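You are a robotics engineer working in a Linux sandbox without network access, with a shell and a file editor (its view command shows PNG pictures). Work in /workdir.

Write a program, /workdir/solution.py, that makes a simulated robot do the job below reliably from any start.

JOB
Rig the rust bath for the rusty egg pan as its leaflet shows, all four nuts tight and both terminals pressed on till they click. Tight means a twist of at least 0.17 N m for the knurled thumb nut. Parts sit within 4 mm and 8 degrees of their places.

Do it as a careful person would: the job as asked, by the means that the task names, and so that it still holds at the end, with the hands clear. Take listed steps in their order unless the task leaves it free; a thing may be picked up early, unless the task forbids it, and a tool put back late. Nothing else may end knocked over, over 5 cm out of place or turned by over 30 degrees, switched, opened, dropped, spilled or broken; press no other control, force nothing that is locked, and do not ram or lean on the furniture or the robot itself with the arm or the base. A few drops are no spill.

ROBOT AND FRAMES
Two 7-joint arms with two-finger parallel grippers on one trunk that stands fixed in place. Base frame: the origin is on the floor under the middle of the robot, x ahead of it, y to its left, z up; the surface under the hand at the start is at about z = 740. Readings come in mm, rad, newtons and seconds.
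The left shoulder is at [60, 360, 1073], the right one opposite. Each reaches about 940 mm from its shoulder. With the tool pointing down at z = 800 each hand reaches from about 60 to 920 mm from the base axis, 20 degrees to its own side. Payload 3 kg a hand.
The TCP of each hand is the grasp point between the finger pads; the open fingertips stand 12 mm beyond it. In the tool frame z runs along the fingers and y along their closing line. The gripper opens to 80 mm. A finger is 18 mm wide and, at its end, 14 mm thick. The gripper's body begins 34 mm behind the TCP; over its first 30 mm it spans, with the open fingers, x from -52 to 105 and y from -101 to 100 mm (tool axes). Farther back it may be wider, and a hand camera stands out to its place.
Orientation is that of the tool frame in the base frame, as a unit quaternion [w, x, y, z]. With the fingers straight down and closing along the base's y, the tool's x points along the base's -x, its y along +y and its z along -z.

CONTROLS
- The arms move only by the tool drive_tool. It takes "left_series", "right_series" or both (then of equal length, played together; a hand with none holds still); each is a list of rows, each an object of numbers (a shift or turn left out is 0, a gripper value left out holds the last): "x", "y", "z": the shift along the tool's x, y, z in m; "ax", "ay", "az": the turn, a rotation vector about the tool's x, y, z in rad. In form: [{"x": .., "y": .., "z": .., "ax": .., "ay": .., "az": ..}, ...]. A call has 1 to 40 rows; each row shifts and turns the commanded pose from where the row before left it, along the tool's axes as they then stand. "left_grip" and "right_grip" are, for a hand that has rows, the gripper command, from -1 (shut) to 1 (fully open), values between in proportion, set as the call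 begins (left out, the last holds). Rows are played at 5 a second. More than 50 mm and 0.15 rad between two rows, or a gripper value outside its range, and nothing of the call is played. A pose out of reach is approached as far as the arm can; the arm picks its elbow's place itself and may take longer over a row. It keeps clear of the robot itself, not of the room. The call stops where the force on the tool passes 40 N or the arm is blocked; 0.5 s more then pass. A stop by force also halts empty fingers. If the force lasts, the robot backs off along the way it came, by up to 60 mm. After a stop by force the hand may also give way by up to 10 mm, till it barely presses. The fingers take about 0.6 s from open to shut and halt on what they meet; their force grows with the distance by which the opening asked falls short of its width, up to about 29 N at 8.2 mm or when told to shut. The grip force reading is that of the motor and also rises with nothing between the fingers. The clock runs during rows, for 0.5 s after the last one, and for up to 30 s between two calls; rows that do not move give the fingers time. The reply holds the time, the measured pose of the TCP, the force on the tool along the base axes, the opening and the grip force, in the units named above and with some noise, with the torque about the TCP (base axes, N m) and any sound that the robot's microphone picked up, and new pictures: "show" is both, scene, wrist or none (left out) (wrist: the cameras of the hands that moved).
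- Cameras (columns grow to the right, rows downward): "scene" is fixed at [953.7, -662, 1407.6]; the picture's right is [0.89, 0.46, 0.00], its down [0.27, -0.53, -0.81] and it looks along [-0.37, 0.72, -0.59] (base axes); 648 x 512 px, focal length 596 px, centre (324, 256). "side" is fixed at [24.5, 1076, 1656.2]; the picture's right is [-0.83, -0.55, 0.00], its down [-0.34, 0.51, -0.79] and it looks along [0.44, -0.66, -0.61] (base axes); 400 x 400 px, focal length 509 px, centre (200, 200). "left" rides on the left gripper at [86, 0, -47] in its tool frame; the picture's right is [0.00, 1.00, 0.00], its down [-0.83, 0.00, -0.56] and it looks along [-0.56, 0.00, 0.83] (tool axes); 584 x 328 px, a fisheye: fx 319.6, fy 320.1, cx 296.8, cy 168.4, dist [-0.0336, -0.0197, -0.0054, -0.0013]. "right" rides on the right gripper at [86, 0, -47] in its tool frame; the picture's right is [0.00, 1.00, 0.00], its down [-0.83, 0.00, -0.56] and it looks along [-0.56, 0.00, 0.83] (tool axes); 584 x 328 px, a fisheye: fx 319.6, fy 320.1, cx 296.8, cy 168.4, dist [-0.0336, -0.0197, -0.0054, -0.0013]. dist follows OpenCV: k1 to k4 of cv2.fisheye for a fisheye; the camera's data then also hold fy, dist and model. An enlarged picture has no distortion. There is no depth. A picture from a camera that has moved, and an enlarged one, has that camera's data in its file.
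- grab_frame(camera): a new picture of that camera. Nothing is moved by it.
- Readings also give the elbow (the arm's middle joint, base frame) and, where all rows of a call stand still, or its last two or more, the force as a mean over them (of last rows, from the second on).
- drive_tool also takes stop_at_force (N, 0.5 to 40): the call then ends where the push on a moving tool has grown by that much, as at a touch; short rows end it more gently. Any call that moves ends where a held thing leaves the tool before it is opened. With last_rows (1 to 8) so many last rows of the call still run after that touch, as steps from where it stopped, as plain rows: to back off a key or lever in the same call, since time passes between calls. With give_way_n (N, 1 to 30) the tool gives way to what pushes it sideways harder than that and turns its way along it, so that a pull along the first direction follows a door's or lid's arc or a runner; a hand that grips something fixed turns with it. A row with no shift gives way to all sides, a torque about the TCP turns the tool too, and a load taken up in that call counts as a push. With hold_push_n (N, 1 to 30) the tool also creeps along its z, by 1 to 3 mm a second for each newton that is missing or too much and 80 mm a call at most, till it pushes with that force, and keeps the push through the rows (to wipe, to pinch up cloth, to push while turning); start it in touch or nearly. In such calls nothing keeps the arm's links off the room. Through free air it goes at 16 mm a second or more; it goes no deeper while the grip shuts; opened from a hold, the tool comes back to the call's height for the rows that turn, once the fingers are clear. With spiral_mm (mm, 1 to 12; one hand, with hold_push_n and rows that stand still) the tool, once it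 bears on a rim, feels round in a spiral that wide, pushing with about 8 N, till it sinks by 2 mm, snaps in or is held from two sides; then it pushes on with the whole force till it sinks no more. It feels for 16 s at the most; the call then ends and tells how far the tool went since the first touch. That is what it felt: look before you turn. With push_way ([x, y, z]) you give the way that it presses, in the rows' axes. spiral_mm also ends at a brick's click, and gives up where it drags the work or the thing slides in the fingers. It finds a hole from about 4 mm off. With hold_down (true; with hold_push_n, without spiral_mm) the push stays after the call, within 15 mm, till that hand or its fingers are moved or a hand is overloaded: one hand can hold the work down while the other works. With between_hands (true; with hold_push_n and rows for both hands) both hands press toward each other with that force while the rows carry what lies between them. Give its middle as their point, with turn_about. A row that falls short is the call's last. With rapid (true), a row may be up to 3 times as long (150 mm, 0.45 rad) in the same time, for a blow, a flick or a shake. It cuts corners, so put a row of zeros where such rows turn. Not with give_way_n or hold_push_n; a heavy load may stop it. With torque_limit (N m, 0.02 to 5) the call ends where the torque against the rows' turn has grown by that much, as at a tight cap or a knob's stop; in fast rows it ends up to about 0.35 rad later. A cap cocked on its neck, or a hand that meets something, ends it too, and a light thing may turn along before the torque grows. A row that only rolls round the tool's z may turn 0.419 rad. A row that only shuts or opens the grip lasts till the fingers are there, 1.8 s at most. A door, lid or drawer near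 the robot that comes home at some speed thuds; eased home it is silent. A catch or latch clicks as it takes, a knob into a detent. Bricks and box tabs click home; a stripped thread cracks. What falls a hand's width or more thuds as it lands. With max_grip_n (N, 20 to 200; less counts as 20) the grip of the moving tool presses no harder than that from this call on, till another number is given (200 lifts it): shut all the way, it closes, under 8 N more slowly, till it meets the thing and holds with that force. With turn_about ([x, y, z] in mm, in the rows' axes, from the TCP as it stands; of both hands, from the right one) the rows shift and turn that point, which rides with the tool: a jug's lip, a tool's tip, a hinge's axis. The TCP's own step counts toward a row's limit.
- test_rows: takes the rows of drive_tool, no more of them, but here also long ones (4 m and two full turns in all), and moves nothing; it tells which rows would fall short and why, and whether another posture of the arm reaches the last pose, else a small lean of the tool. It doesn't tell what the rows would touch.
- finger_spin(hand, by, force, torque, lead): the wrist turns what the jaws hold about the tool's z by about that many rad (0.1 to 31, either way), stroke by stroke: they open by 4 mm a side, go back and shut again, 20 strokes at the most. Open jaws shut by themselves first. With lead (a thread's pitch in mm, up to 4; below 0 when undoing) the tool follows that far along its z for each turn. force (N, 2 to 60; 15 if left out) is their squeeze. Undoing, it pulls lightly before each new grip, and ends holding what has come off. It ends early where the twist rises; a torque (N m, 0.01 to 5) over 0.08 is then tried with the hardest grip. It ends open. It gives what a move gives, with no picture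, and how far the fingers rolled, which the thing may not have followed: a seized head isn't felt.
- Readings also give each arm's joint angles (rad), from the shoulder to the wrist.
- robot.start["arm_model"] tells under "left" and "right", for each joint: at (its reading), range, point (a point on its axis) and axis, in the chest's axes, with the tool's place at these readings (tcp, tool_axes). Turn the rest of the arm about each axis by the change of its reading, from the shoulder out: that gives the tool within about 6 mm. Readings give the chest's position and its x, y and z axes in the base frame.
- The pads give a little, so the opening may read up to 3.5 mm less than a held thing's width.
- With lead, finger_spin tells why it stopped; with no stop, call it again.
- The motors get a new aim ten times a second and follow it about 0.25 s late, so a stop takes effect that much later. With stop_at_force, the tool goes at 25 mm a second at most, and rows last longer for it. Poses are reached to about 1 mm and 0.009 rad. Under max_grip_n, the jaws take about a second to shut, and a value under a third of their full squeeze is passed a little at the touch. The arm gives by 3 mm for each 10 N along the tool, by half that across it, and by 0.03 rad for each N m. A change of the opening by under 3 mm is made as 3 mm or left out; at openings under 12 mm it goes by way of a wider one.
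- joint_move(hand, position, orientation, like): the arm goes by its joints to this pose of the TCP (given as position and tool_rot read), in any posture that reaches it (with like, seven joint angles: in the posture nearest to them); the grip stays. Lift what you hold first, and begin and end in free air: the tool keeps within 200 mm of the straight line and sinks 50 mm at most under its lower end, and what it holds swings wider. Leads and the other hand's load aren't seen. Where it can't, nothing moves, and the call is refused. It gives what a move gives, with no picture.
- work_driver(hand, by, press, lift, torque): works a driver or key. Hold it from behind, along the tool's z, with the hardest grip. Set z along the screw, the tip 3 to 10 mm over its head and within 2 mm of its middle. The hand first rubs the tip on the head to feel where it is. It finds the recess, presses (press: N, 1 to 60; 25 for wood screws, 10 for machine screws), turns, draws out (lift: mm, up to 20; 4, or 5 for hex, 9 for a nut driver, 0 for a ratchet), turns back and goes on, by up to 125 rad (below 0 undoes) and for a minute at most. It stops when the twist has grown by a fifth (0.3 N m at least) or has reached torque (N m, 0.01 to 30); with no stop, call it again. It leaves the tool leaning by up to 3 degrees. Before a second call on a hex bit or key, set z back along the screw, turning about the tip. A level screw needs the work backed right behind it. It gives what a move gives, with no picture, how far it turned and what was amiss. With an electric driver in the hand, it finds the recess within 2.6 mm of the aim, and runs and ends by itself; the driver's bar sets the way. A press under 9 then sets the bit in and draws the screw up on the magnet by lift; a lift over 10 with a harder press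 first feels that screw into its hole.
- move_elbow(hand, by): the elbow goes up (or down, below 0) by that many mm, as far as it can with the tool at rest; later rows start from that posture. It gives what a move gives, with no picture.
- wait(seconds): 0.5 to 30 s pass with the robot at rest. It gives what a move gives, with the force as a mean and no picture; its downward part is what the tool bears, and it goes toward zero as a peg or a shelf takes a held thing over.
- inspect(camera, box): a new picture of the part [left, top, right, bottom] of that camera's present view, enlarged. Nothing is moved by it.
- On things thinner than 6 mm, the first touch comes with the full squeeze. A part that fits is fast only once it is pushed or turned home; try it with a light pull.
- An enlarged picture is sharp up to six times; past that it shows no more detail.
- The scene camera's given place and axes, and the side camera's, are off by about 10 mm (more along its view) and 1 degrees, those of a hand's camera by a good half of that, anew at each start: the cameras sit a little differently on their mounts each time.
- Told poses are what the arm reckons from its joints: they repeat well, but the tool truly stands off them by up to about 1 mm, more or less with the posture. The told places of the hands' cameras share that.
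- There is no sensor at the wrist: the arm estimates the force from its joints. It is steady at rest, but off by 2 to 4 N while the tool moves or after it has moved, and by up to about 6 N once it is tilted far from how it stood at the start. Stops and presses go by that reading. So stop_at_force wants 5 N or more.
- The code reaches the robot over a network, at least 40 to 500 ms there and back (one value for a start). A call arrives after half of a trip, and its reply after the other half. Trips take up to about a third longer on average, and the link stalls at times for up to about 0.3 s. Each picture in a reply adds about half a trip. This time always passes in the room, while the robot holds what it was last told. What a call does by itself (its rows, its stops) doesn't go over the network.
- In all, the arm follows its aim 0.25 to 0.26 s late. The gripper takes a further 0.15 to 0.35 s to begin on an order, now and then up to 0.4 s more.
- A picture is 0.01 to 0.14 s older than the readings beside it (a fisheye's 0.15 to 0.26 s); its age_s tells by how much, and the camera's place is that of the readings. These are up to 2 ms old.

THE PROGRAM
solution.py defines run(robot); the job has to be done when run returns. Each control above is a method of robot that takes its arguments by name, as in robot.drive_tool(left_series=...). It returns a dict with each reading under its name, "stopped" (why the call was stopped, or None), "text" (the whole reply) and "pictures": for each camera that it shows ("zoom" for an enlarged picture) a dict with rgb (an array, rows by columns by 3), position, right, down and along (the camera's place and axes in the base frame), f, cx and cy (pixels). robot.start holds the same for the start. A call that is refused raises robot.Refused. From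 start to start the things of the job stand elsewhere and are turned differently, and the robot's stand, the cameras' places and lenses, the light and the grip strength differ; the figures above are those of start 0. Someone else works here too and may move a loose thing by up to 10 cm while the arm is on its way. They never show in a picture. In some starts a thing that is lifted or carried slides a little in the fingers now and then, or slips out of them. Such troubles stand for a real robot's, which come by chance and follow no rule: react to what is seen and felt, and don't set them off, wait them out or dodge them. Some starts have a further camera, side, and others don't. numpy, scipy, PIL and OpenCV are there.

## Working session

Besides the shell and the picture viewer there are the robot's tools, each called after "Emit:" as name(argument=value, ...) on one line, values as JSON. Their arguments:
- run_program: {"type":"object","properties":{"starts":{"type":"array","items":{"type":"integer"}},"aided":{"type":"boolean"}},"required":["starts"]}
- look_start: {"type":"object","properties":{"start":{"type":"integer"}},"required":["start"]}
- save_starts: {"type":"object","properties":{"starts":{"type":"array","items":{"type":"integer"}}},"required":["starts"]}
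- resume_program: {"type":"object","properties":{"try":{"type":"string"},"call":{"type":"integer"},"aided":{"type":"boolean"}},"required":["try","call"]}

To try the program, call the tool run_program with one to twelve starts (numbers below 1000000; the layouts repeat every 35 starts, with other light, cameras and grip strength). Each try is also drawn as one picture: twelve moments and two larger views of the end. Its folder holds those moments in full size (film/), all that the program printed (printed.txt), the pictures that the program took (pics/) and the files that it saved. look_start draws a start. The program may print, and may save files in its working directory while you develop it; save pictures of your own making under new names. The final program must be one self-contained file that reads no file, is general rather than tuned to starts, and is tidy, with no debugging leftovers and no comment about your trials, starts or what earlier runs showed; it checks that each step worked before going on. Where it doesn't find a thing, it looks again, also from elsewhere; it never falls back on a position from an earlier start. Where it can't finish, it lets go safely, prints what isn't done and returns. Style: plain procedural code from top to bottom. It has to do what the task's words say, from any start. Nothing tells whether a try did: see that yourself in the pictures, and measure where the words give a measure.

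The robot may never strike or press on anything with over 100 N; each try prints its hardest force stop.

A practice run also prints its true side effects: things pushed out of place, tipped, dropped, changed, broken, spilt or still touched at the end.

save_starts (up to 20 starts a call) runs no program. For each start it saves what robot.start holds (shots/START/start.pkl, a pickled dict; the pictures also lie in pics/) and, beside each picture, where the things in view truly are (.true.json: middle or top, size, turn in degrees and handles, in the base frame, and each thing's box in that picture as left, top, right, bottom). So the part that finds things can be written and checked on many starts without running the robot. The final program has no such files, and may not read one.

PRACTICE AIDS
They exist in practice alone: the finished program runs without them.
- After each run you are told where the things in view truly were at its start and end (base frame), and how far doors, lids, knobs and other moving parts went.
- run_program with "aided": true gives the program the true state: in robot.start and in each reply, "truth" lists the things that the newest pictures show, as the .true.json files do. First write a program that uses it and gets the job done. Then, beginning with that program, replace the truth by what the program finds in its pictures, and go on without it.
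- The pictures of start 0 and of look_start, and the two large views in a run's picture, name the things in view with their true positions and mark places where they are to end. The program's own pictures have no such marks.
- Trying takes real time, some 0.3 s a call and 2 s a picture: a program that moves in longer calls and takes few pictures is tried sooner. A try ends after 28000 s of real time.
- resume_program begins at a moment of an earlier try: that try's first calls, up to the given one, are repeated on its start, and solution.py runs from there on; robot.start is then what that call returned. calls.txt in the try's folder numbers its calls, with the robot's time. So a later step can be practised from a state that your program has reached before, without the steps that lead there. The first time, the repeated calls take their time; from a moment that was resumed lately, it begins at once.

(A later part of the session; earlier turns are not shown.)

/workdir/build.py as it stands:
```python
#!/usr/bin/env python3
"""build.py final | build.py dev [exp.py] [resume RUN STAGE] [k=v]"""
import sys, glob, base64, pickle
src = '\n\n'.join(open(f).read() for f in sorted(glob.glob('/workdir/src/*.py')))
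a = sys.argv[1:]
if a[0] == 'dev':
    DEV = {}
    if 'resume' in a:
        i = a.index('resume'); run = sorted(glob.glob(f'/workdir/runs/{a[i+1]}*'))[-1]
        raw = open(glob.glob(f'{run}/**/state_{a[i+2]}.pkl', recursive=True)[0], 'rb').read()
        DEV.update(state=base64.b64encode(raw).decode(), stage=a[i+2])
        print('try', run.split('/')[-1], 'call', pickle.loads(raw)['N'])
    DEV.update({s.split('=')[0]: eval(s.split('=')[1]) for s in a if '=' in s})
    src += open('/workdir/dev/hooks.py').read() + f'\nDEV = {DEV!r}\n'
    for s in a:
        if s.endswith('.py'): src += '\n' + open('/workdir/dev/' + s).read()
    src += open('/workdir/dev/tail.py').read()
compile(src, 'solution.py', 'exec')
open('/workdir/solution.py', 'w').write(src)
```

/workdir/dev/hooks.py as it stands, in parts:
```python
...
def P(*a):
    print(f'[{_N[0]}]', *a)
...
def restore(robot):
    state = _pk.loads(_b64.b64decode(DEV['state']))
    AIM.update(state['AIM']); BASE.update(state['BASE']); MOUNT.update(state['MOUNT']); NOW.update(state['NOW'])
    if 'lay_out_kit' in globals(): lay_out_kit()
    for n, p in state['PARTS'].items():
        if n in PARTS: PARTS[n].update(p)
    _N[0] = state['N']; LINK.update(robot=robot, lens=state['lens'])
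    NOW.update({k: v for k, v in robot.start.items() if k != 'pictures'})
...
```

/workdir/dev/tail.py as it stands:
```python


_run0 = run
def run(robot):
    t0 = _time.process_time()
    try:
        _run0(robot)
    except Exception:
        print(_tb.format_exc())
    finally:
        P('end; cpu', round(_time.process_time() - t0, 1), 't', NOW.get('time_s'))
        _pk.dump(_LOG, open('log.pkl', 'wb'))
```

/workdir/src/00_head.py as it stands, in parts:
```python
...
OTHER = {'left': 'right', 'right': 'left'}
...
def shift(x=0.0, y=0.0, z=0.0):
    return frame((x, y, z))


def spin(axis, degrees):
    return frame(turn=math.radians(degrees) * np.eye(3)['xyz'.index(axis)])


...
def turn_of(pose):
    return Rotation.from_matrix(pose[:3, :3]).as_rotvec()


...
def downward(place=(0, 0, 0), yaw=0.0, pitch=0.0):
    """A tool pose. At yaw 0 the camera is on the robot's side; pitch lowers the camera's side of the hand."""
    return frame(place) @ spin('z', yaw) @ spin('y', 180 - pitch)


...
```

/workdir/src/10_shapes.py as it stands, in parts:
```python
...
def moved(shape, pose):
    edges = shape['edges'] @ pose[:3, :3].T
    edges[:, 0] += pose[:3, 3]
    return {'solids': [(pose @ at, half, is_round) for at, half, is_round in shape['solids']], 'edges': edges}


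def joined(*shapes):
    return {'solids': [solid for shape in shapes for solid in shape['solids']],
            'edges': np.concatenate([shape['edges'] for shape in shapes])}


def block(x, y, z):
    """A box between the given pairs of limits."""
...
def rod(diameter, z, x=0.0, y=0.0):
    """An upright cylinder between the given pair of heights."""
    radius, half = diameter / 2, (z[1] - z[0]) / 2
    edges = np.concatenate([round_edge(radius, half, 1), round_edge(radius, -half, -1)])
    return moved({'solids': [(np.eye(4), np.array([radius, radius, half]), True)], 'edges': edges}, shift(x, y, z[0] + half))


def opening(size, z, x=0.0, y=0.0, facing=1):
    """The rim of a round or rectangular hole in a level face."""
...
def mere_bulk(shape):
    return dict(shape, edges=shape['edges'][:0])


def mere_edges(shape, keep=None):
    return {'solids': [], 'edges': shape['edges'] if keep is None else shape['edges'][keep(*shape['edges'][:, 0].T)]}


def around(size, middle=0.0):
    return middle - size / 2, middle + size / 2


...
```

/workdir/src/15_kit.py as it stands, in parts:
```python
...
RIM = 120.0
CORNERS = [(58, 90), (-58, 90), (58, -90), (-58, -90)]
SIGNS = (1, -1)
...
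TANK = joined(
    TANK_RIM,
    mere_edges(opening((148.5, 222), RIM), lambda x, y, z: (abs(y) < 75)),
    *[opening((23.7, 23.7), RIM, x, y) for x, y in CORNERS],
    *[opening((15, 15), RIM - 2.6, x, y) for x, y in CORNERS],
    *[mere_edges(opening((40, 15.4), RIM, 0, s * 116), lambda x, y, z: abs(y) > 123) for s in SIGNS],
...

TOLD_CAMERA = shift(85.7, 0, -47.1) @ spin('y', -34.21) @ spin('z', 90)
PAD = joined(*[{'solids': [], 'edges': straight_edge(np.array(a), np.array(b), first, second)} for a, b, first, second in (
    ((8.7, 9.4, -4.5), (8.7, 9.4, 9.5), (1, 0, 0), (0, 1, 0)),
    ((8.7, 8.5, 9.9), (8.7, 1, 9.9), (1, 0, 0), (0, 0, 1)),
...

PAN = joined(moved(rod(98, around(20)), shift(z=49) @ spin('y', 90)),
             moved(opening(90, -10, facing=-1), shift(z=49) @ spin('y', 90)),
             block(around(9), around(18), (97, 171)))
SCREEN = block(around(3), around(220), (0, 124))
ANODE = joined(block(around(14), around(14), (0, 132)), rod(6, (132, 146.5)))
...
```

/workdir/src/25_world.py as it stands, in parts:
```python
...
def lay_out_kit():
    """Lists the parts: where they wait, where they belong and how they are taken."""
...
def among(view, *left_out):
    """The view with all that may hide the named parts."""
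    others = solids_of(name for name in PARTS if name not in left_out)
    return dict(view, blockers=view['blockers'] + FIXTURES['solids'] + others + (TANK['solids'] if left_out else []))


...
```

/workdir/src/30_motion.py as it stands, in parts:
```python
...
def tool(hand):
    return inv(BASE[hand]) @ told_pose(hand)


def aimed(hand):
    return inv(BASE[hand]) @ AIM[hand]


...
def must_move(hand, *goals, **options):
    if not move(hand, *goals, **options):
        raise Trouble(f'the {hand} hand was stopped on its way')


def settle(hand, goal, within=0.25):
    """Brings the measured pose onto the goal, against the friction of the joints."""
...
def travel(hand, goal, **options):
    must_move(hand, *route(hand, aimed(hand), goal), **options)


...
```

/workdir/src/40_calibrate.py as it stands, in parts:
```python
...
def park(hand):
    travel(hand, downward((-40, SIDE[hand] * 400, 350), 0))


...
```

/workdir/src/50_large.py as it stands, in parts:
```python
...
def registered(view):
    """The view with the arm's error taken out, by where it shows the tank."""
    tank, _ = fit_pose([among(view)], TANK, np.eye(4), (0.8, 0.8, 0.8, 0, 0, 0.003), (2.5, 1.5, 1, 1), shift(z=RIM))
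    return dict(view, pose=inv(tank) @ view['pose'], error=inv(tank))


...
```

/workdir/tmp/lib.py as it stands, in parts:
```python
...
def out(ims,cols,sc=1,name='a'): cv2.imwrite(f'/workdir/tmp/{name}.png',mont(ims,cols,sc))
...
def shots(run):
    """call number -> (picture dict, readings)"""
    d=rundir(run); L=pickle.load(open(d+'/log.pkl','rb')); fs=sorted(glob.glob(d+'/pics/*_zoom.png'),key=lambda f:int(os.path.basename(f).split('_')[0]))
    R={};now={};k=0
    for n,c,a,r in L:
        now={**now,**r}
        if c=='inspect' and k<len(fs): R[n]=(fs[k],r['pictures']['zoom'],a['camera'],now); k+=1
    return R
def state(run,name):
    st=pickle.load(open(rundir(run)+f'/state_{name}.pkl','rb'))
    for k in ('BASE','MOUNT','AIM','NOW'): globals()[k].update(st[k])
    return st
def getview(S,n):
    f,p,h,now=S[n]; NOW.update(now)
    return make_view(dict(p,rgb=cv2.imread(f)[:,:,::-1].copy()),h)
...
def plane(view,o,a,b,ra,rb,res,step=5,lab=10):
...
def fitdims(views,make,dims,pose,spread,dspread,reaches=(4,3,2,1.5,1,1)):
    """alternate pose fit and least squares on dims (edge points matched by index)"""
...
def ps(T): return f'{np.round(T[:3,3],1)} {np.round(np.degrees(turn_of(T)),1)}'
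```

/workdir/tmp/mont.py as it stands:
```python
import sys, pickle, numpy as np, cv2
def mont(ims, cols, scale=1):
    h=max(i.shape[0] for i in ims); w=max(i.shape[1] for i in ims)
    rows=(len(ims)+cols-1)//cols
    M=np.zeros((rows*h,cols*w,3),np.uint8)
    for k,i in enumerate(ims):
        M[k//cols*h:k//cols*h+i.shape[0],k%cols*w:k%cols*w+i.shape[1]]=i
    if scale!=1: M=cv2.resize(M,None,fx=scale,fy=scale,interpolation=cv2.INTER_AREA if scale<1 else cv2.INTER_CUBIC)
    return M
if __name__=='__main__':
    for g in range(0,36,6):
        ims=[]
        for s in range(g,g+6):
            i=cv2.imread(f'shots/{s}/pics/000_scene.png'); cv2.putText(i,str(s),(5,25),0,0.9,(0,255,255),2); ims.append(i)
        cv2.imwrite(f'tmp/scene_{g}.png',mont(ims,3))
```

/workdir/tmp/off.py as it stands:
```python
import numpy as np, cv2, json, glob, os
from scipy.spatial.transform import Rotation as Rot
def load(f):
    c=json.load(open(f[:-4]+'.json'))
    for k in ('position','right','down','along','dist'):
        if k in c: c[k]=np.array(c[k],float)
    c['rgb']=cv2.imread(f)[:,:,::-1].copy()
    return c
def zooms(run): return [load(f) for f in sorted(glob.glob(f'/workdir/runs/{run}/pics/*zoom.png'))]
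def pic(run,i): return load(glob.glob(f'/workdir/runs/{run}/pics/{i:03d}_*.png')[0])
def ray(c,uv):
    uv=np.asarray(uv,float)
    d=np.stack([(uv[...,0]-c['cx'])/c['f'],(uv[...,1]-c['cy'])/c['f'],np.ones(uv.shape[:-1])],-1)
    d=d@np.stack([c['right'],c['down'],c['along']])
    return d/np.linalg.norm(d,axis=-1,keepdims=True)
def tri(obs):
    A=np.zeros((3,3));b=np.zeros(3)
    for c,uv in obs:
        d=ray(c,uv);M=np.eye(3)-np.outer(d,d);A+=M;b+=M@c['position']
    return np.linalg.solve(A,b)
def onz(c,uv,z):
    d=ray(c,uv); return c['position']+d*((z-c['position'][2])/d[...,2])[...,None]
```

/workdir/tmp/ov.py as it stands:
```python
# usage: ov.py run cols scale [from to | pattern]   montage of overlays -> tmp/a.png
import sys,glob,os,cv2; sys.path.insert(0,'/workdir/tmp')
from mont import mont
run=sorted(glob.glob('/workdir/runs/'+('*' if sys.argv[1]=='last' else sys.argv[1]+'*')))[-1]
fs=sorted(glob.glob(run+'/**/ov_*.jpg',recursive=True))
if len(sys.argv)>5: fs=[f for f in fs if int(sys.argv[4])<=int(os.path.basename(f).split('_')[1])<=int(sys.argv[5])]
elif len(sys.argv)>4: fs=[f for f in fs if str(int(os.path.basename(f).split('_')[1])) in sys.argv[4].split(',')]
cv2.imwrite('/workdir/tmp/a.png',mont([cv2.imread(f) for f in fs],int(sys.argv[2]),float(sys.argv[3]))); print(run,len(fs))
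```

Emit:
run_program(starts=[1,3])

```text
start 1: the program ran to its end; ended at 366 s after 298 calls; force stops 0; side effects: none; picture: runs/013_start1/film.png
truly, at the start (base frame, mm): plastic screen middle [608.0, 155.0, 814.0], turned -90.0 degrees; plastic screen middle [663.0, 155.0, 814.0], turned -90.0 degrees; steel anode middle [495.0, -30.0, 825.0], turned -90.0 degrees; steel anode middle [495.0, -85.0, 825.0], turned -90.0 degrees; steel anode middle [495.0, -140.0, 825.0], turned -90.0 degrees; steel anode middle [495.0, -195.0, 825.0], turned -90.0 degrees; rusty egg pan middle [600.0, -70.0, 840.0], turned -90.0 degrees; wooden bridge middle [587.0, 430.0, 772.0], turned -90.0 degrees; short copper link middle [380.0, 430.0, 767.0], turned -90.0 degrees; short copper link middle [428.0, 430.0, 767.0], turned -90.0 degrees; long copper link middle [476.0, 430.0, 767.0], turned -90.0 degrees; copper terminal link middle [524.0, 430.0, 775.0], turned -90.0 degrees; stem thermometer middle [507.0, -241.0, 764.0], turned -105.0 degrees; knurled thumb nut middle [666.0, -24.0, 760.0], turned 169.0 degrees; knurled thumb nut middle [557.0, -50.0, 760.0], turned 157.0 degrees; knurled thumb nut middle [446.0, -95.0, 760.0], turned 76.0 degrees
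truly, at the end (base frame, mm): plastic screen middle [427.0, 156.0, 828.0], turned -90.0 degrees; plastic screen middle [493.0, 155.0, 828.0], turned -90.0 degrees; steel anode middle [518.0, 245.0, 839.0], turned -90.0 degrees; steel anode middle [402.0, 245.0, 839.0], turned -90.0 degrees; steel anode middle [518.0, 64.0, 839.0], turned -90.0 degrees; steel anode middle [403.0, 65.0, 839.0], turned -90.0 degrees; rusty egg pan middle [460.0, 155.0, 854.0], turned -90.0 degrees; wooden bridge middle [460.0, 154.0, 878.0], turned -90.0 degrees; short copper link middle [380.0, 430.0, 767.0], turned -90.0 degrees; short copper link middle [428.0, 430.0, 767.0], turned -90.0 degrees; long copper link middle [476.0, 430.0, 767.0], turned -90.0 degrees; copper terminal link middle [524.0, 430.0, 775.0], turned -90.0 degrees; stem thermometer middle [507.0, -241.0, 764.0], turned -105.0 degrees; knurled thumb nut middle [666.0, -24.0, 760.0], turned 169.0 degrees; knurled thumb nut middle [557.0, -50.0, 760.0], turned 157.0 degrees; knurled thumb nut middle [446.0, -95.0, 760.0], turned 76.0 degrees
stopped in row 25 (right hand): touch
[251] gauge: anode 4 q=0.51 [-56.9 -89.7  14.4] [-0.1  0.1  0. ] d=[-0.5  0.1  0.6] [0.  0.5 0. ] [-0.1  0.4 -0.2] [ 0.  0. -0.] [1.2 0.  0.3] [0.  0.  0.1]
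[255] seat_large: anode 4 q=0.47 [-56.9 -89.8  13.7] [-0.  -0.  -0.1] d=[ 1.1  0.2 -0.3] [-0.  -0.  -0.1] [-0.6  0.1 -0.3] [ 0.   0.  -0.1] [1.2 0.  0.3] [0. 0. 0.]
[259] take_from_rack: bridge q=0.90 [128.3 274.8  14.1] [ 0.  -0.  -0.2] d=[ 1.3 -0.2  0.1] [ 0.  -0.  -0.2]
[261] take_from_rack: bridge q=0.90 [127.  274.9  14. ] [ 0. -0. -0.] d=[-1.3  0.  -0. ] [ 0.  -0.   0.2]
[271] gauge: bridge q=0.59 [ -0.7  -2.1 205.1] [ 0.2 -0.2 -0.3] d=[ 0.3 -0.  -1.4] [ 0.   0.3 -0.1] [ 0.8  0.1 -0. ] [0.  0.  0.1] [-0.1 -0.4  0.1] [ 0.   0.  -0.1]
[271] way_in: pan q=0.31 [ 0.1 -0.5 16.4] [ 0.3  0.  -0.1] d=[ 0.1 -0.1 -0. ] [0.2 0.2 0. ] [ 0.8  0.1 -0. ] [0.  0.  0.1] [-0.1 -0.4  0.1] [ 0.   0.  -0.1]
[278] gauge: bridge q=0.70 [  0.5  -1.3 196.5] [-0.1  0.  -0. ] d=[-0.4 -0.1 -0.1] [ 0.  -0.  -0.1] [ 0.8  0.4 -0.2] [0.  0.  0.1] [-0.2 -0.4  0. ] [ 0.   0.  -0.1]
[278] way_in: pan q=0.29 [ 0.1 -0.5 16.4] [ 0.4  0.  -0.1] d=[ 0. -0. -0.] [0.1 0.  0. ] [ 0.8  0.4 -0.2] [0.  0.  0.1] [-0.2 -0.4  0. ] [ 0.   0.  -0.1]
[284]   > drive_tool stopped in row 21 (left hand): touch
[286] gauge: bridge q=0.75 [ -0.9  -2.4 122.7] [ 0.4 -0.2  0. ] d=[-1.2  0.1 -1.3] [ 0.   0.5 -0.1] [0.2 0.1 0. ] [0. 0. 0.] [-0.3 -0.5 -0.1] [0. 0. 0.]
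[290] seat_large: bridge q=0.77 [ -0.4  -1.  120.9] [ 0.4 -0.1  0.5] d=[-0.4 -1.   0.9] [ 0.4 -0.1  0.5] [ 0.6  0.4 -0.1] [0. 0. 0.] [-0.1 -0.4 -0.1] [ 0.  0. -0.]
[290] === checkpoint bridge t 351.1
[298]   > drive_tool right hand out of reach, approached as far as the arm can: row 5 (row 5: the arm is stretched; short by 10.0 mm and 0.0 rad)
Traceback (most recent call last):
  File "solution.py", line 892, in run
    _run0(robot)
    ~~~~~^^^^^^^
  File "solution.py", line 883, in run
    checkpoint('bridge'); survey()
                          ~~~~~~^^
  File "solution.py", line 864, in survey
    travel(h,viewpoint(p,380,0,-28),opening=80); look(h)
    ~~~~~~^^^^^^^^^^^^^^^^^^^^^^^^^^^^^^^^^^^^^
  File "solution.py", line 588, in travel
    must_move(hand, *route(hand, aimed(hand), goal), **options)
    ~~~~~~~~~^^^^^^^^^^^^^^^^^^^^^^^^^^^^^^^^^^^^^^^^^^^^^^^^^^
  File "solution.py", line 548, in must_move
    raise Trouble(f'the {hand} hand was stopped on its way')
<run_path>.Trouble: the right hand was stopped on its way

[298] end; cpu 15.3 t 365.6

start 3: the program ran to its end; ended at 431 s after 305 calls; force stops 0; side effects: none; picture: runs/013_start3/film.png
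truly, at the start (base frame, mm): plastic screen middle [658.0, 155.0, 814.0], turned -90.0 degrees; plastic screen middle [713.0, 155.0, 814.0], turned -90.0 degrees; steel anode middle [545.0, -30.0, 825.0], turned -90.0 degrees; steel anode middle [545.0, -85.0, 825.0], turned -90.0 degrees; steel anode middle [545.0, -140.0, 825.0], turned -90.0 degrees; steel anode middle [545.0, -195.0, 825.0], turned -90.0 degrees; rusty egg pan middle [650.0, -70.0, 840.0], turned -90.0 degrees; wooden bridge middle [637.0, 430.0, 772.0], turned -90.0 degrees; short copper link middle [430.0, 430.0, 767.0], turned -90.0 degrees; short copper link middle [478.0, 430.0, 767.0], turned -90.0 degrees; long copper link middle [526.0, 430.0, 767.0], turned -90.0 degrees; copper terminal link middle [574.0, 430.0, 775.0], turned -90.0 degrees; stem thermometer middle [719.0, -240.0, 764.0], turned 99.0 degrees; knurled thumb nut middle [477.0, -185.0, 760.0], turned 90.0 degrees; knurled thumb nut middle [591.0, -114.0, 760.0], turned -40.0 degrees; knurled thumb nut middle [628.0, -185.0, 760.0], turned 89.0 degrees
truly, at the end (base frame, mm): plastic screen middle [477.0, 155.0, 828.0], turned -90.0 degrees; plastic screen middle [542.0, 154.0, 828.0], turned -90.0 degrees; steel anode middle [568.0, 245.0, 839.0], turned -90.0 degrees; steel anode middle [452.0, 246.0, 839.0], turned -90.0 degrees; steel anode middle [568.0, 64.0, 839.0], turned -90.0 degrees; steel anode middle [451.0, 66.0, 839.0], turned -90.0 degrees; rusty egg pan middle [510.0, 155.0, 854.0], turned -90.0 degrees; wooden bridge middle [510.0, 154.0, 878.0], turned -90.0 degrees; short copper link middle [430.0, 430.0, 767.0], turned -90.0 degrees; short copper link middle [478.0, 430.0, 767.0], turned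 -90.0 degrees; long copper link middle [526.0, 430.0, 767.0], turned -90.0 degrees; copper terminal link middle [574.0, 430.0, 775.0], turned -90.0 degrees; stem thermometer middle [719.0, -240.0, 764.0], turned 99.0 degrees; knurled thumb nut middle [477.0, -185.0, 760.0], turned 90.0 degrees; knurled thumb nut middle [591.0, -114.0, 760.0], turned -40.0 degrees; knurled thumb nut middle [628.0, -185.0, 760.0], turned 89.0 degrees
_tool stopped in row 25 (right hand): touch
[258] gauge: anode 4 q=0.60 [-58.9 -89.4  13.3] [0.  0.2 0. ] d=[-0.1  0.1  0.5] [-0.   0.4  0. ] [-0.4 -0.1 -0.3] [ 0.  0. -0.] [ 0.7 -0.   0.2] [0.  0.  0.1]
[262] seat_large: anode 4 q=0.57 [-58.8 -89.7  13.6] [-0.2  0.   0. ] d=[-0.8  0.3 -0.4] [-0.2  0.   0. ] [-0.3  0.2 -0.1] [ 0.  0. -0.] [ 0.6 -0.3  0.6] [0.  0.  0.1]
[266] take_from_rack: bridge q=0.83 [127.  274.7  14. ] [-0.  -0.   0.1] d=[-0.  -0.3  0. ] [-0.  -0.   0.1]
[268] take_from_rack: bridge q=0.87 [127.5 274.7  14. ] [-0.  -0.   0.2] d=[ 0.6 -0.  -0. ] [0.  0.  0.1]
[278] gauge: bridge q=0.73 [  1.4  -1.9 205.5] [-0.2 -0.4 -0.2] d=[-0.3 -0.1 -1.2] [0.  0.2 0.1] [-0.1 -0.  -0.1] [ 0.   0.  -0.1] [ 0.  -0.2 -0. ] [ 0.  0. -0.]
[278] way_in: pan q=0.40 [-0.5 -0.5 16.8] [0.3 0.1 0. ] d=[ 0.1 -0.1 -0. ] [0.2 0.2 0. ] [-0.1 -0.  -0.1] [ 0.   0.  -0.1] [ 0.  -0.2 -0. ] [ 0.  0. -0.]
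[285] gauge: bridge q=0.80 [  0.3  -1.  195.4] [ 0.2 -0.1 -0. ] d=[ 0.3 -0.  -0.2] [0.  0.4 0. ] [-0.1  0.1 -0.2] [ 0.  0. -0.] [ 0.1 -0.1 -0.1] [ 0.  0. -0.]
[285] way_in: pan q=0.42 [-0.5 -0.6 16.8] [0.3 0.1 0.1] d=[ 0. -0. -0.] [ 0.1 -0.   0.1] [-0.1  0.1 -0.2] [ 0.  0. -0.] [ 0.1 -0.1 -0.1] [ 0.  0. -0.]
[291]   > drive_tool stopped in row 17 (left hand): touch
[293] gauge: bridge q=0.76 [ -1.    0.1 134.1] [-0.   0.4  0. ] d=[ 0.3 -0.1 -0.6] [ 0.   0.1 -0.1] [-0.1  0.2 -0.7] [0. 0. 0.] [ 0.  -0.3 -0.1] [0.  0.  0.1]
[297] seat_large: bridge q=0.83 [  0.1  -0.6 119.8] [-0.1 -0.2 -0.1] d=[ 0.1 -0.6 -0.2] [-0.1 -0.2 -0.1] [ 0.   0.4 -0.3] [0. 0. 0.] [-0.  -0.6  0.5] [0. 0. 0.]
[297] === checkpoint bridge t 414.8
[305]   > drive_tool right hand out of reach, approached as far as the arm can: row 4 (row 4: the arm is stretched; short by 23.0 mm and 0.0 rad)
Traceback (most recent call last):
  File "solution.py", line 892, in run
    _run0(robot)
    ~~~~~^^^^^^^
  File "solution.py", line 883, in run
    checkpoint('bridge'); survey()
                          ~~~~~~^^
  File "solution.py", line 864, in survey
    travel(h,viewpoint(p,380,0,-28),opening=80); look(h)
    ~~~~~~^^^^^^^^^^^^^^^^^^^^^^^^^^^^^^^^^^^^^
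  File "solution.py", line 588, in travel
    must_move(hand, *route(hand, aimed(hand), goal), **options)
    ~~~~~~~~~^^^^^^^^^^^^^^^^^^^^^^^^^^^^^^^^^^^^^^^^^^^^^^^^^^
  File "solution.py", line 548, in must_move
    raise Trouble(f'the {hand} hand was stopped on its way')
<run_path>.Trouble: the right hand was stopped on its way

[305] end; cpu 15.4 t 431.1
```

```bash
cd /workdir && head -50 runs/013_start1/printed.txt | cut -c1-190; ls runs/013_start1/ | head -40; python3 tmp/ov.py 013_start1 4 0.7 0 110
```

```text
[18] left [461.4 156.  752. ] [0.  0.  0.3] [ 11.4   1.4 -13. ] [-0.1 -0.4 -0.6]
[18] right [460.9 155.  749.9] [ 0.   0.  -0.2] [-2.7  7.7  3.3] [0.2 0.3 0.6]
[18] === checkpoint tank t 34.7
[22] take_from_rack: pan q=0.51 [ 138.9 -224.9    3. ] [0.1 0.3 0. ] d=[-1.1  0.1 -0. ] [0.1 0.3 0. ]
[24] take_from_rack: pan q=0.48 [ 138.9 -224.8    3. ] [0.1 0.4 0. ] d=[0.1 0.1 0. ] [ 0.   0.1 -0. ]
[34] gauge: pan q=0.44 [ 1.9  0.  82.6] [ 0.1  0.6 -0. ] d=[-3.1 -0.1  0. ] [ 0.   0.4 -0.1] [0.1 0.1 0.1] [ 0.  0. -0.] [0.6 0.  0.7] [0.  0.  0.1]
[41] gauge: pan q=0.47 [ 0.   0.1 75.6] [-0.  -0.1 -0. ] d=[ 0.2  0.2 -1.1] [ 0.  -0.1 -0. ] [-0.2 -0.3 -0.5] [ 0.  0. -0.] [ 0.6 -1.3  1. ] [0.  0.  0.1]
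[47]   > drive_tool stopped in row 14 (right hand): touch
[49] gauge: pan q=0.31 [ 0.3 -0.5 17.4] [ 0.1 -0.2 -0. ] d=[0.9 0.  0. ] [ 0.  -0.4  0. ] [-0.5 -0.2 -0.4] [ 0.  0. -0.] [ 0.6 -0.2  0.5] [0.  0.  0.1]
[53] seat_large: pan q=0.34 [ 0.  -0.4 16.4] [ 0.1 -0.2 -0.1] d=[ 0.  -0.4 -0.6] [ 0.1 -0.2 -0.1] [-0.2 -0.  -0.1] [0. 0. 0.] [ 0.6 -1.4  0.8] [0.  0.  0.1]
[57] take_from_rack: screen 1 q=0.89 [149.3  -0.9   0.1] [ 0.1 -1.2 -0.2] d=[ 1.3 -0.9  0.1] [ 0.1 -1.2 -0.2]
[59] take_from_rack: screen 1 q=0.81 [149.1  -1.3   0.1] [ 0.1 -1.4 -0.2] d=[-0.3 -0.3  0. ] [ 0.  -0.2 -0. ]
[69] gauge: screen 1 q=0.82 [-33.2  -2.6 137.4] [-0.9  0.   0.4] d=[-0.2 -0.5 -1. ] [ 0.1 -0.8 -0.4] [ 0.7 -0.4 -0. ] [0. 0. 0.] [ 0.1 -0.5 -0.4] [ 0.  0. -0.]
[76] gauge: screen 1 q=0.87 [-33.3  -0.1 128.1] [ 0.1 -0.  -0.1] d=[ 0.1  0.1 -0.2] [ 0.1  0.  -0. ] [ 0.5 -0.3 -0.2] [0. 0. 0.] [-0.  -0.4 -0.3] [ 0.   0.  -0.1]
[82]   > drive_tool stopped in row 25 (left hand): touch
[84] gauge: screen 1 q=0.92 [-33.1  -3.8  14.2] [-0.9  0.2 -0.1] d=[-1.2 -0.   0.6] [ 0.1 -0.5  0.1] [ 0.7  0.4 -0.4] [ 0.   0.  -0.1] [-0.1 -0.4 -0.4] [ 0.  0. -0.]
[88] seat_large: screen 1 q=0.87 [-32.9  -1.1  14.4] [-0. -0.  0.] d=[ 0.1 -1.1  0.4] [-0. -0.  0.] [ 0.8  0.3 -0.3] [0.  0.  0.1] [-0.1 -0.5 -0.2] [ 0.   0.  -0.1]
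[90] take_from_rack: screen 2 q=0.84 [204.2  -1.2  -0. ] [ 0.1 -1.1 -0.2] d=[ 1.2 -1.2 -0. ] [ 0.1 -1.1 -0.2]
[92] take_from_rack: screen 2 q=0.58 [204.3  -1.4  -0. ] [ 0.1 -1.2 -0.1] d=[ 0.1 -0.2  0. ] [ 0.  -0.1  0.1]
[102] gauge: screen 2 q=0.81 [ 32.1  -1.6 136.4] [0.  0.2 0.1] d=[ 0.5 -0.3 -0.1] [ 0.1  0.1 -0.3] [ 0.6 -0.1  0.4] [0.  0.  0.1] [-0.2 -0.4 -0.2] [ 0.   0.  -0.1]
[109] gauge: screen 2 q=0.85 [ 33.4   0.8 127.3] [ 0.3 -0.2  0.1] d=[-0.1 -0.1 -0.1] [-0.1  0.1 -0.1] [0.7 0.2 0.1] [0.  0.  0.1] [-0.  -0.4 -0.2] [ 0.   0.  -0.1]
[115]   > drive_tool stopped in row 25 (left hand): touch
[117] gauge: screen 2 q=0.88 [32.9 -0.5 14. ] [-0.  -0.1 -0.3] d=[-0.6 -0.3 -0.4] [ 0.   0.1 -0. ] [ 0.8  0.9 -0.4] [0. 0. 0.] [-0.1 -0.5 -0.3] [ 0.   0.  -0.1]
[121] seat_large: screen 2 q=0.87 [32.9  0.1 14.1] [ 0.2 -0.1 -0.2] d=[-0.1  0.1  0.1] [ 0.2 -0.1 -0.2] [0.6 0.6 0.2] [0.  0.  0.1] [-0.2 -0.5 -0.1] [ 0.   0.  -0.1]
[125] take_from_rack: anode 1 q=0.63 [  35.8 -183.6   -0. ] [ 0.2  0.1 -0.9] d=[ 0.8  1.4 -0. ] [ 0.2  0.1 -0.9]
[127] take_from_rack: anode 1 q=0.65 [  35.6 -184.5   -0. ] [ 0.3  0.  -0.7] d=[-0.2 -0.9 -0. ] [ 0.1 -0.   0.2]
[137] gauge: anode 1 q=0.62 [ 59.7  90.4 136.3] [ 0.5  0.2 -0.1] d=[-0.3  0.4 -0.4] [-0.1  0.2  0. ] [ 0.4 -0.3  0.3] [0. 0. 0.] [ 0.3 -0.1  0.3] [ 0.  0. -0.]
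[144] gauge: anode 1 q=0.72 [ 57.4  90.7 126.9] [ 0.1 -0.1 -0.3] d=[-0.1  0.   1. ] [ 0.1 -0.   0.1] [-0.  -0.2  0.1] [0. 0. 0.] [ 0.4 -0.1  0.4] [0. 0. 0.]
[152] gauge: anode 1 q=0.58 [58.7 89.6 13. ] [-0.1  0.2  0.2] d=[-0.9  0.  -0.1] [ 0.  -0.1  0. ] [-0.1 -0.2 -0.3] [0. 0. 0.] [-0.  -0.2  0.1] [ 0.  0. -0.]
[156] seat_large: anode 1 q=0.55 [58.1 89.8 14. ] [ 0.   0.1 -0.3] d=[ 0.1 -0.2  0. ] [ 0.   0.1 -0.3] [ 0.3 -0.3 -0.2] [ 0.  0. -0.] [ 0.1 -0.3  0.3] [ 0.  0. -0.]
[158] take_from_rack: anode 2 q=0.65 [  36.8 -240.    -0. ] [-0.   0.  -0.3] d=[ 1.8  0.  -0. ] [-0.   0.  -0.3]
[160] take_from_rack: anode 2 q=0.62 [  36.7 -239.9   -0. ] [ 0.1 -0.2 -0.3] d=[-0.1  0.  -0. ] [ 0.1 -0.2 -0. ]
[170] gauge: anode 2 q=0.60 [-55.   90.5 135.4] [ 0.2 -0.   0. ] d=[-0.8  0.2 -0. ] [-0.1  0.1 -0. ] [-0.3  0.5  0.2] [0. 0. 0.] [1.2 0.  0.6] [0.  0.  0.1]
[177] gauge: anode 2 q=0.79 [-58.2  90.4 128.1] [0.3 0.1 0.1] d=[ 0.5  0.3 -0.2] [-0.1  0.1 -0. ] [-0.  -0.1  0. ] [0. 0. 0.] [ 1.1 -0.1  0.6] [0.  0.  0.1]
[183]   > drive_tool stopped in row 25 (right hand): touch
[185] gauge: anode 2 q=0.56 [-56.4  90.7  13.2] [ 0.3 -0.1 -0.3] d=[-1.   0.1  0.3] [-0.  -0.1  0. ] [-0.2 -0.1 -0.3] [0. 0. 0.] [1.1 0.  0.4] [ 0.  0. -0.]
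[189] seat_large: anode 2 q=0.65 [-57.8  89.8  13.8] [-0.4  0.1 -0.2] d=[ 0.2 -0.2 -0.2] [-0.4  0.1 -0.2] [-0.5 -0.1 -0.2] [ 0.  0. -0.] [ 1.1 -0.   0.4] [0.  0.  0.1]
[191] take_from_rack: anode 3 q=0.75 [  36.2 -294.5   -0. ] [-0.  -0.  -0.2] d=[ 1.2  0.5 -0. ] [-0.  -0.  -0.2]
[193] take_from_rack: anode 3 q=0.90 [  36.5 -294.8   -0. ] [-0.   0.  -0.8] d=[ 0.4 -0.4 -0. ] [ 0.   0.1 -0.6]
[203] gauge: anode 3 q=0.55 [ 59.8 -90.3 135.5] [ 0.4 -0.3 -0.3] d=[ 0.6  0.4 -0.4] [-0.1 -0.1  0. ] [-0.2  0.1 -0.1] [ 0.   0.  -0.1] [0.1 0.  0.1] [0. 0. 0.]
[210] gauge: anode 3 q=0.63 [ 59.  -89.5 128. ] [-0.  -0.1  0.2] d=[-0.4  0.3 -0.1] [ 0.  -0.2  0. ] [-0.3  0.  -0.3] [ 0.  0. -0.] [ 0.1 -0.   0.1] [0. 0. 0.]
[216]   > drive_tool stopped in row 25 (right hand): touch
[218] gauge: anode 3 q=0.63 [ 57.3 -90.   14.5] [-0.   0.1 -0. ] d=[0.6 0.1 0.4] [0.  0.3 0. ] [0.3 0.2 0.2] [0. 0. 0.] [-0.2 -0.  -0. ] [ 0.  0. -0.]
[222] seat_large: anode 3 q=0.43 [ 58.2 -90.2  13.9] [ 0.  -0.  -0.4] d=[ 0.2 -0.2 -0.1] [ 0.  -0.  -0.4] [ 0.2 -0.1  0. ] [ 0.   0.  -0.1] [0.  0.  0.1] [0. 0. 0.]
[224] take_from_rack: anode 4 q=0.74 [  36.2 -349.7   -0. ] [-0.1 -0.  -0. ] d=[ 1.2  0.3 -0. ] [-0.1 -0.  -0. ]
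[226] take_from_rack: anode 4 q=0.78 [  36.5 -349.6   -0. ] [ 0.1  0.1 -0.3] d=[ 0.4  0.  -0. ] [ 0.2  0.1 -0.3]
[236] gauge: anode 4 q=0.64 [-59.4 -88.3 136.7] [ 0.6  0.3 -0.5] d=[ 1.2  0.3 -0.9] [-0.1  0.2 -0. ] [-0.4  0.2  0.1] [ 0.   0.  -0.1] [-0.2  0.2 -0.3] [ 0.  0. -0.]
[243] gauge: anode 4 q=0.67 [-57.7 -89.7 128.9] [ 0.3 -0.2 -0. ] d=[ 0.1  0.  -0.4] [0. 0. 0.] [-0.7 -0.1  0.1] [ 0.  0. -0.] [-0.2 -0.1  0. ] [ 0.  0. -0.]
[249]   > drive_tool stopped in row 25 (right hand): touch
[251] gauge: anode 4 q=0.51 [-56.9 -89.7  14.4] [-0.1  0.1  0. ] d=[-0.5  0.1  0.6] [0.  0.5 0. ] [-0.1  0.4 -0.2] [ 0.  0. -0.] [1.2 0.  0.3] [0.  0.  0.1]
calls.txt
film
film.png
log.pkl
ov_0024_001_0.jpg
ov_0034_002_0.jpg
ov_0034_002_1.jpg
ov_0041_003_0.jpg
ov_0041_003_1.jpg
ov_0049_004_0.jpg
ov_0049_004_1.jpg
ov_0053_005_0.jpg
ov_0053_005_1.jpg
ov_0222_006_0.jpg
ov_0222_006_1.jpg
ov_0255_007_0.jpg
ov_0255_007_1.jpg
ov_0271_008_0.jpg
ov_0271_008_1.jpg
ov_0278_009_0.jpg
ov_0278_009_1.jpg
pics
printed.txt
solution.py
state_bridge.pkl
state_tank.pkl
/workdir/runs/013_start1 9
```

View /workdir/tmp/a.png

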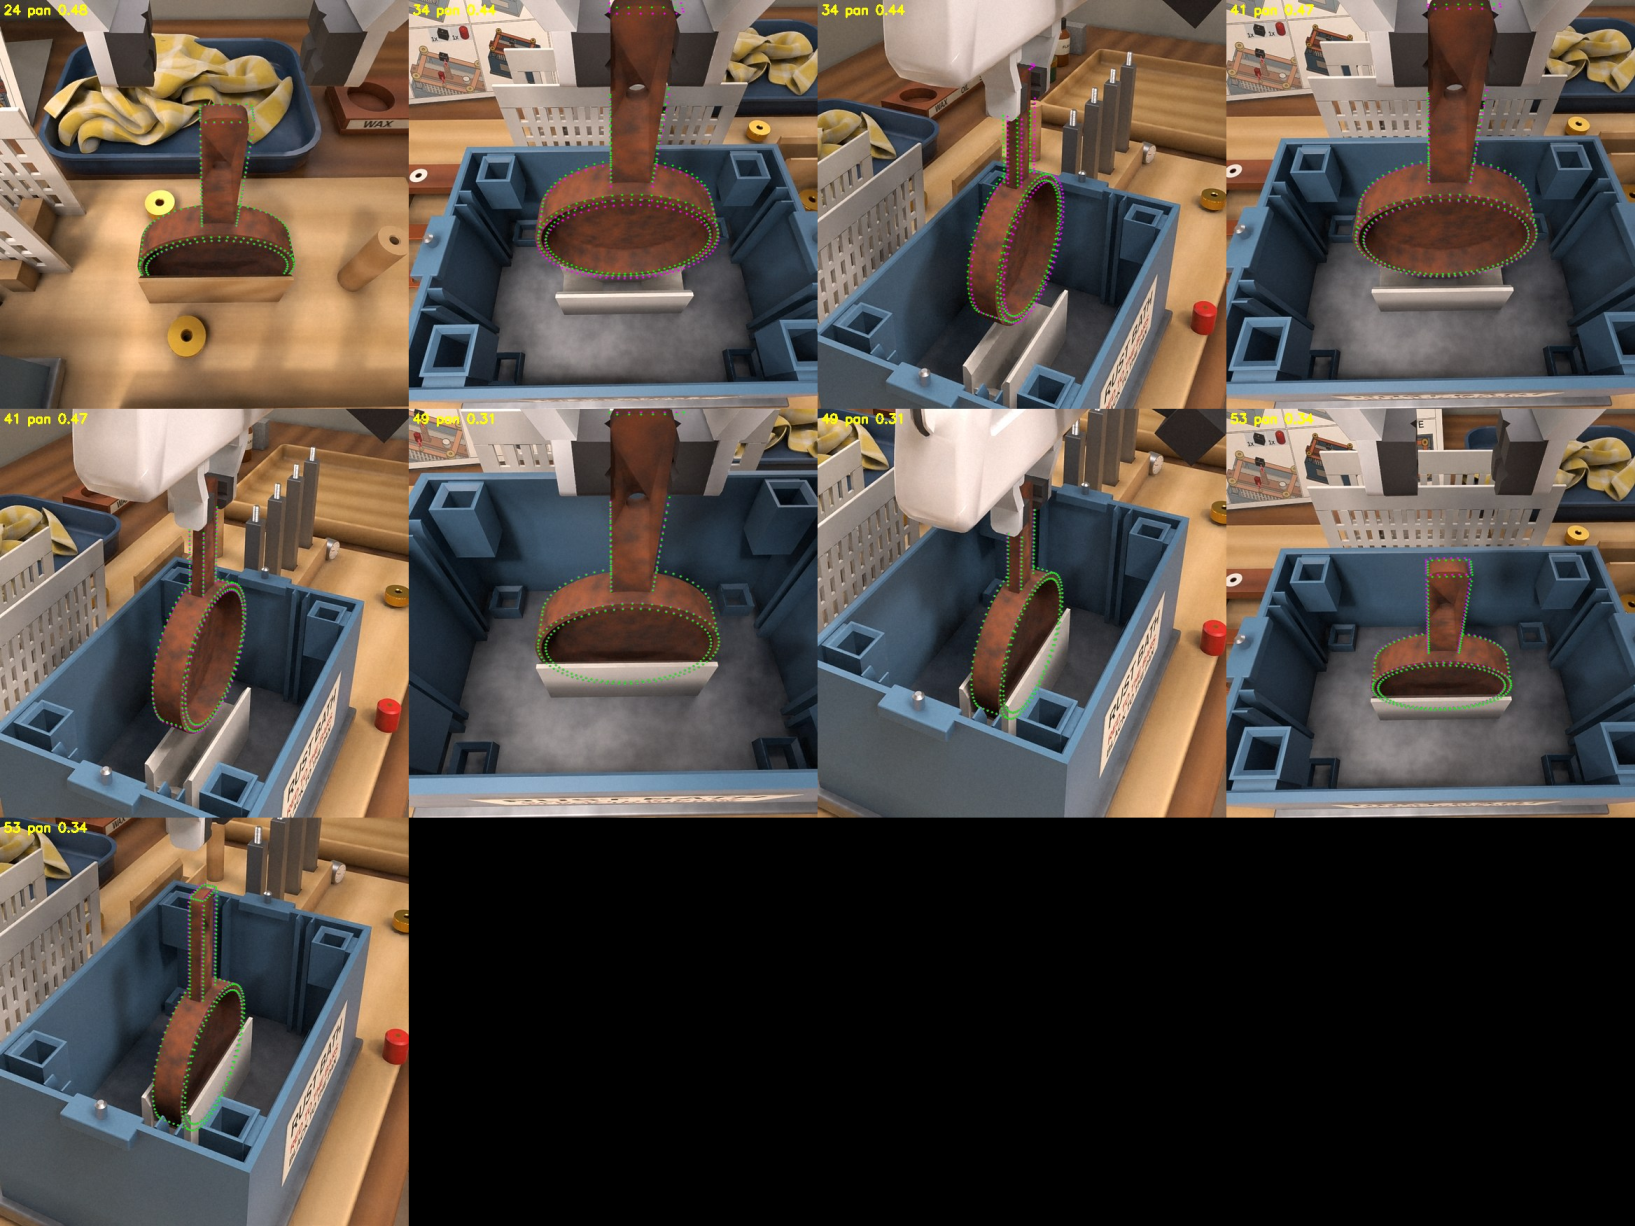

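```bash
cd /workdir && cat > tmp/w1.py <<'E'
exec(open('/workdir/tmp/lib.py').read())
state('013_start1','tank'); S=shots('013_start1')
lay_out_kit()
for ns,g in (((40,41),shift(0,0,75.5)),((52,53),shift(0,-.4,16.5))):
    vs=[registered(getview(S,n)) for n in ns]
    def make(d,t,di,hw,ht,top,hx): return joined(moved(rod(d, around(t)), shift(z=49) @ spin('y', 90)), moved(opening(di, -t/2, facing=-1), shift(z=49) @ spin('y', 90)), block(around(ht,hx), around(hw), (97, top)))
    T,d=fitdims(vs,make,[98,20,90,17,9,171,0],g,[1,1,1,.01,.01,.01],[1,1,2,1,1,1,1],(2,1.5,1,1,1))
    print(ps(T),d)
v=registered(getview(S,52)); o=registered(getview(S,53))
ims=[plane(v,(-5,0,0),(0,-1,0),(0,0,1),(-30,30),(130,200),.12),plane(v,(0,0,188),(0,-1,0),(1,0,0),(-30,30),(-30,30),.12),plane(o,(0,8,0),(-1,0,0),(0,0,1),(-30,30),(130,200),.12),
 plane(v,(-15,0,0),(0,-1,0),(0,0,1),(-70,70),(0,100),.25,10,20)]
out(ims,4,.8)
E
python3 tmp/w1.py
```

```text
[ 0.6  0.7 74.9] [ 0.  -0.9 -0.2] [100.11  18.72  93.66  17.01   8.09 171.8    0.71]
[ 0.4 -0.1 16.4] [-0.1 -0.2 -0.1] [ 99.44  18.63  92.92  16.66   9.33 171.38  -0.25]
```

View /workdir/tmp/a.png

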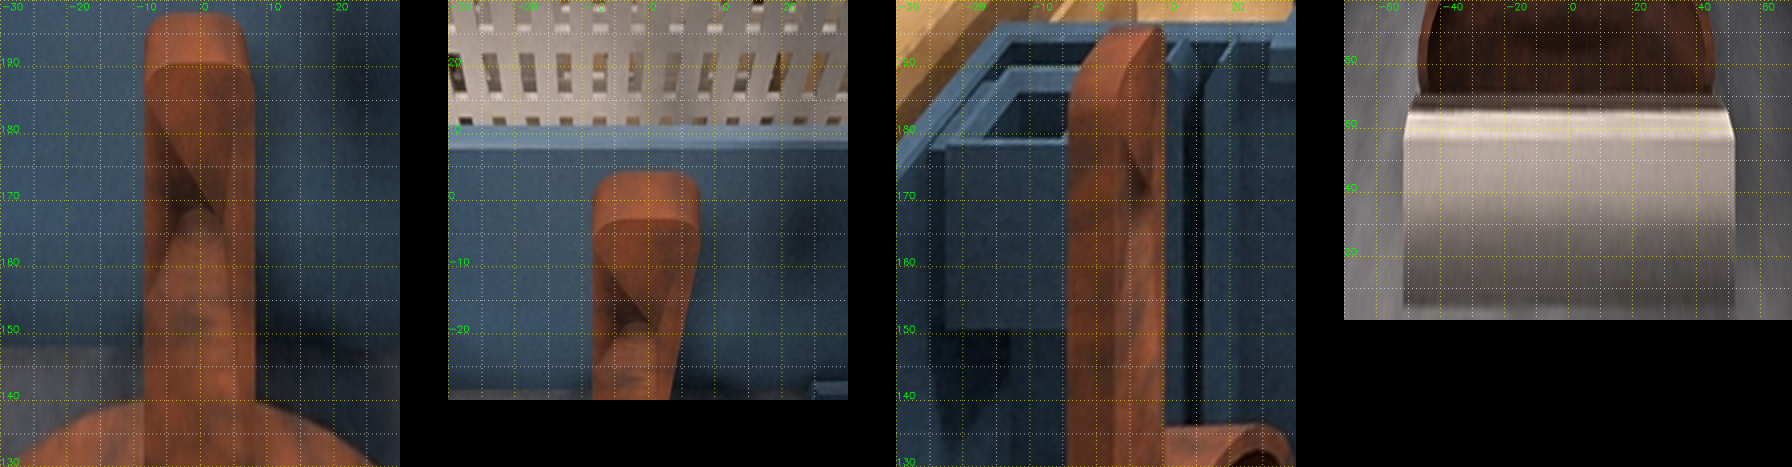

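```bash
cd /workdir && python3 - <<'E'
p='src/15_kit.py'; s=open(p).read()
a=s.index('PAN = joined'); b=s.index('SCREEN =')
s=s[:a]+'''PAN = joined(moved(joined(rod(99, around(19)), opening(93, -9.5, facing=-1)), shift(z=49.3) @ spin('y', 90)),
             mere_edges(moved(rod(16.6, around(8)), shift(z=163.2) @ spin('y', 90)), lambda x, y, z: z > 163),
             mere_edges(block(around(8), around(16.6), (98, 163)), lambda x, y, z: abs(z - 130.5) < 32),
             mere_bulk(block(around(8), around(16.6), (97, 168))))
'''+s[b:]
s=s.replace('''

TOLD_CAMERA''','''
TANK_FITTINGS = joined(*[block((s * 11, s * 14.5), around(104), (0, 60)) for s in SIGNS],
                       *[block(around(23.7, x), around(23.7, y), (90, RIM - 1)) for x, y in CORNERS])

TOLD_CAMERA''')
open(p,'w').write(s)
p='src/25_world.py'; s=open(p).read()
s=s.replace("(TANK['solids'] if left_out else [])","(joined(TANK, TANK_FITTINGS)['solids'] if left_out else [])")
open(p,'w').write(s)
E
cat > dev/e5.py <<'E'
def err(h,g):
    e=inv(g)@tool(h); return np.r_[tool(h)[:3,3]-g[:3,3], 1000*turn_of(e)]
def run(robot):
    restore(robot)
    for h,gs in (('left',[downward((-24,90,225),0,15),downward((58,24,225),-90,15)]),('right',[downward((-58,-90,225),0),downward((58,90,225),30)])):
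        park(OTHER[h])
        for g in gs:
            travel(h,shift(z=12)@g); P('arrive',err(h,shift(z=12)@g))
            must_move(h,g,step=10); settle(h,g); P('settled',err(h,g))
            a=aimed(h)
            for k in (1,2,3): must_move(h,shift(z=-5*k)@a,step=5); P('  down',err(h,shift(z=-5*k)@g))
            must_move(h,shift(z=30)@g)
            lag=np.eye(4)
            for k in range(-3,4):
                t=shift(z=-5*k)@g
                must_move(h,t@lag,step=5); P('  step',err(h,t))
                lag=lag@inv(tool(h))@t
E
./build.py dev e5.py resume 013_start1 bridge
```

```text
try 013_start1 call 290
```

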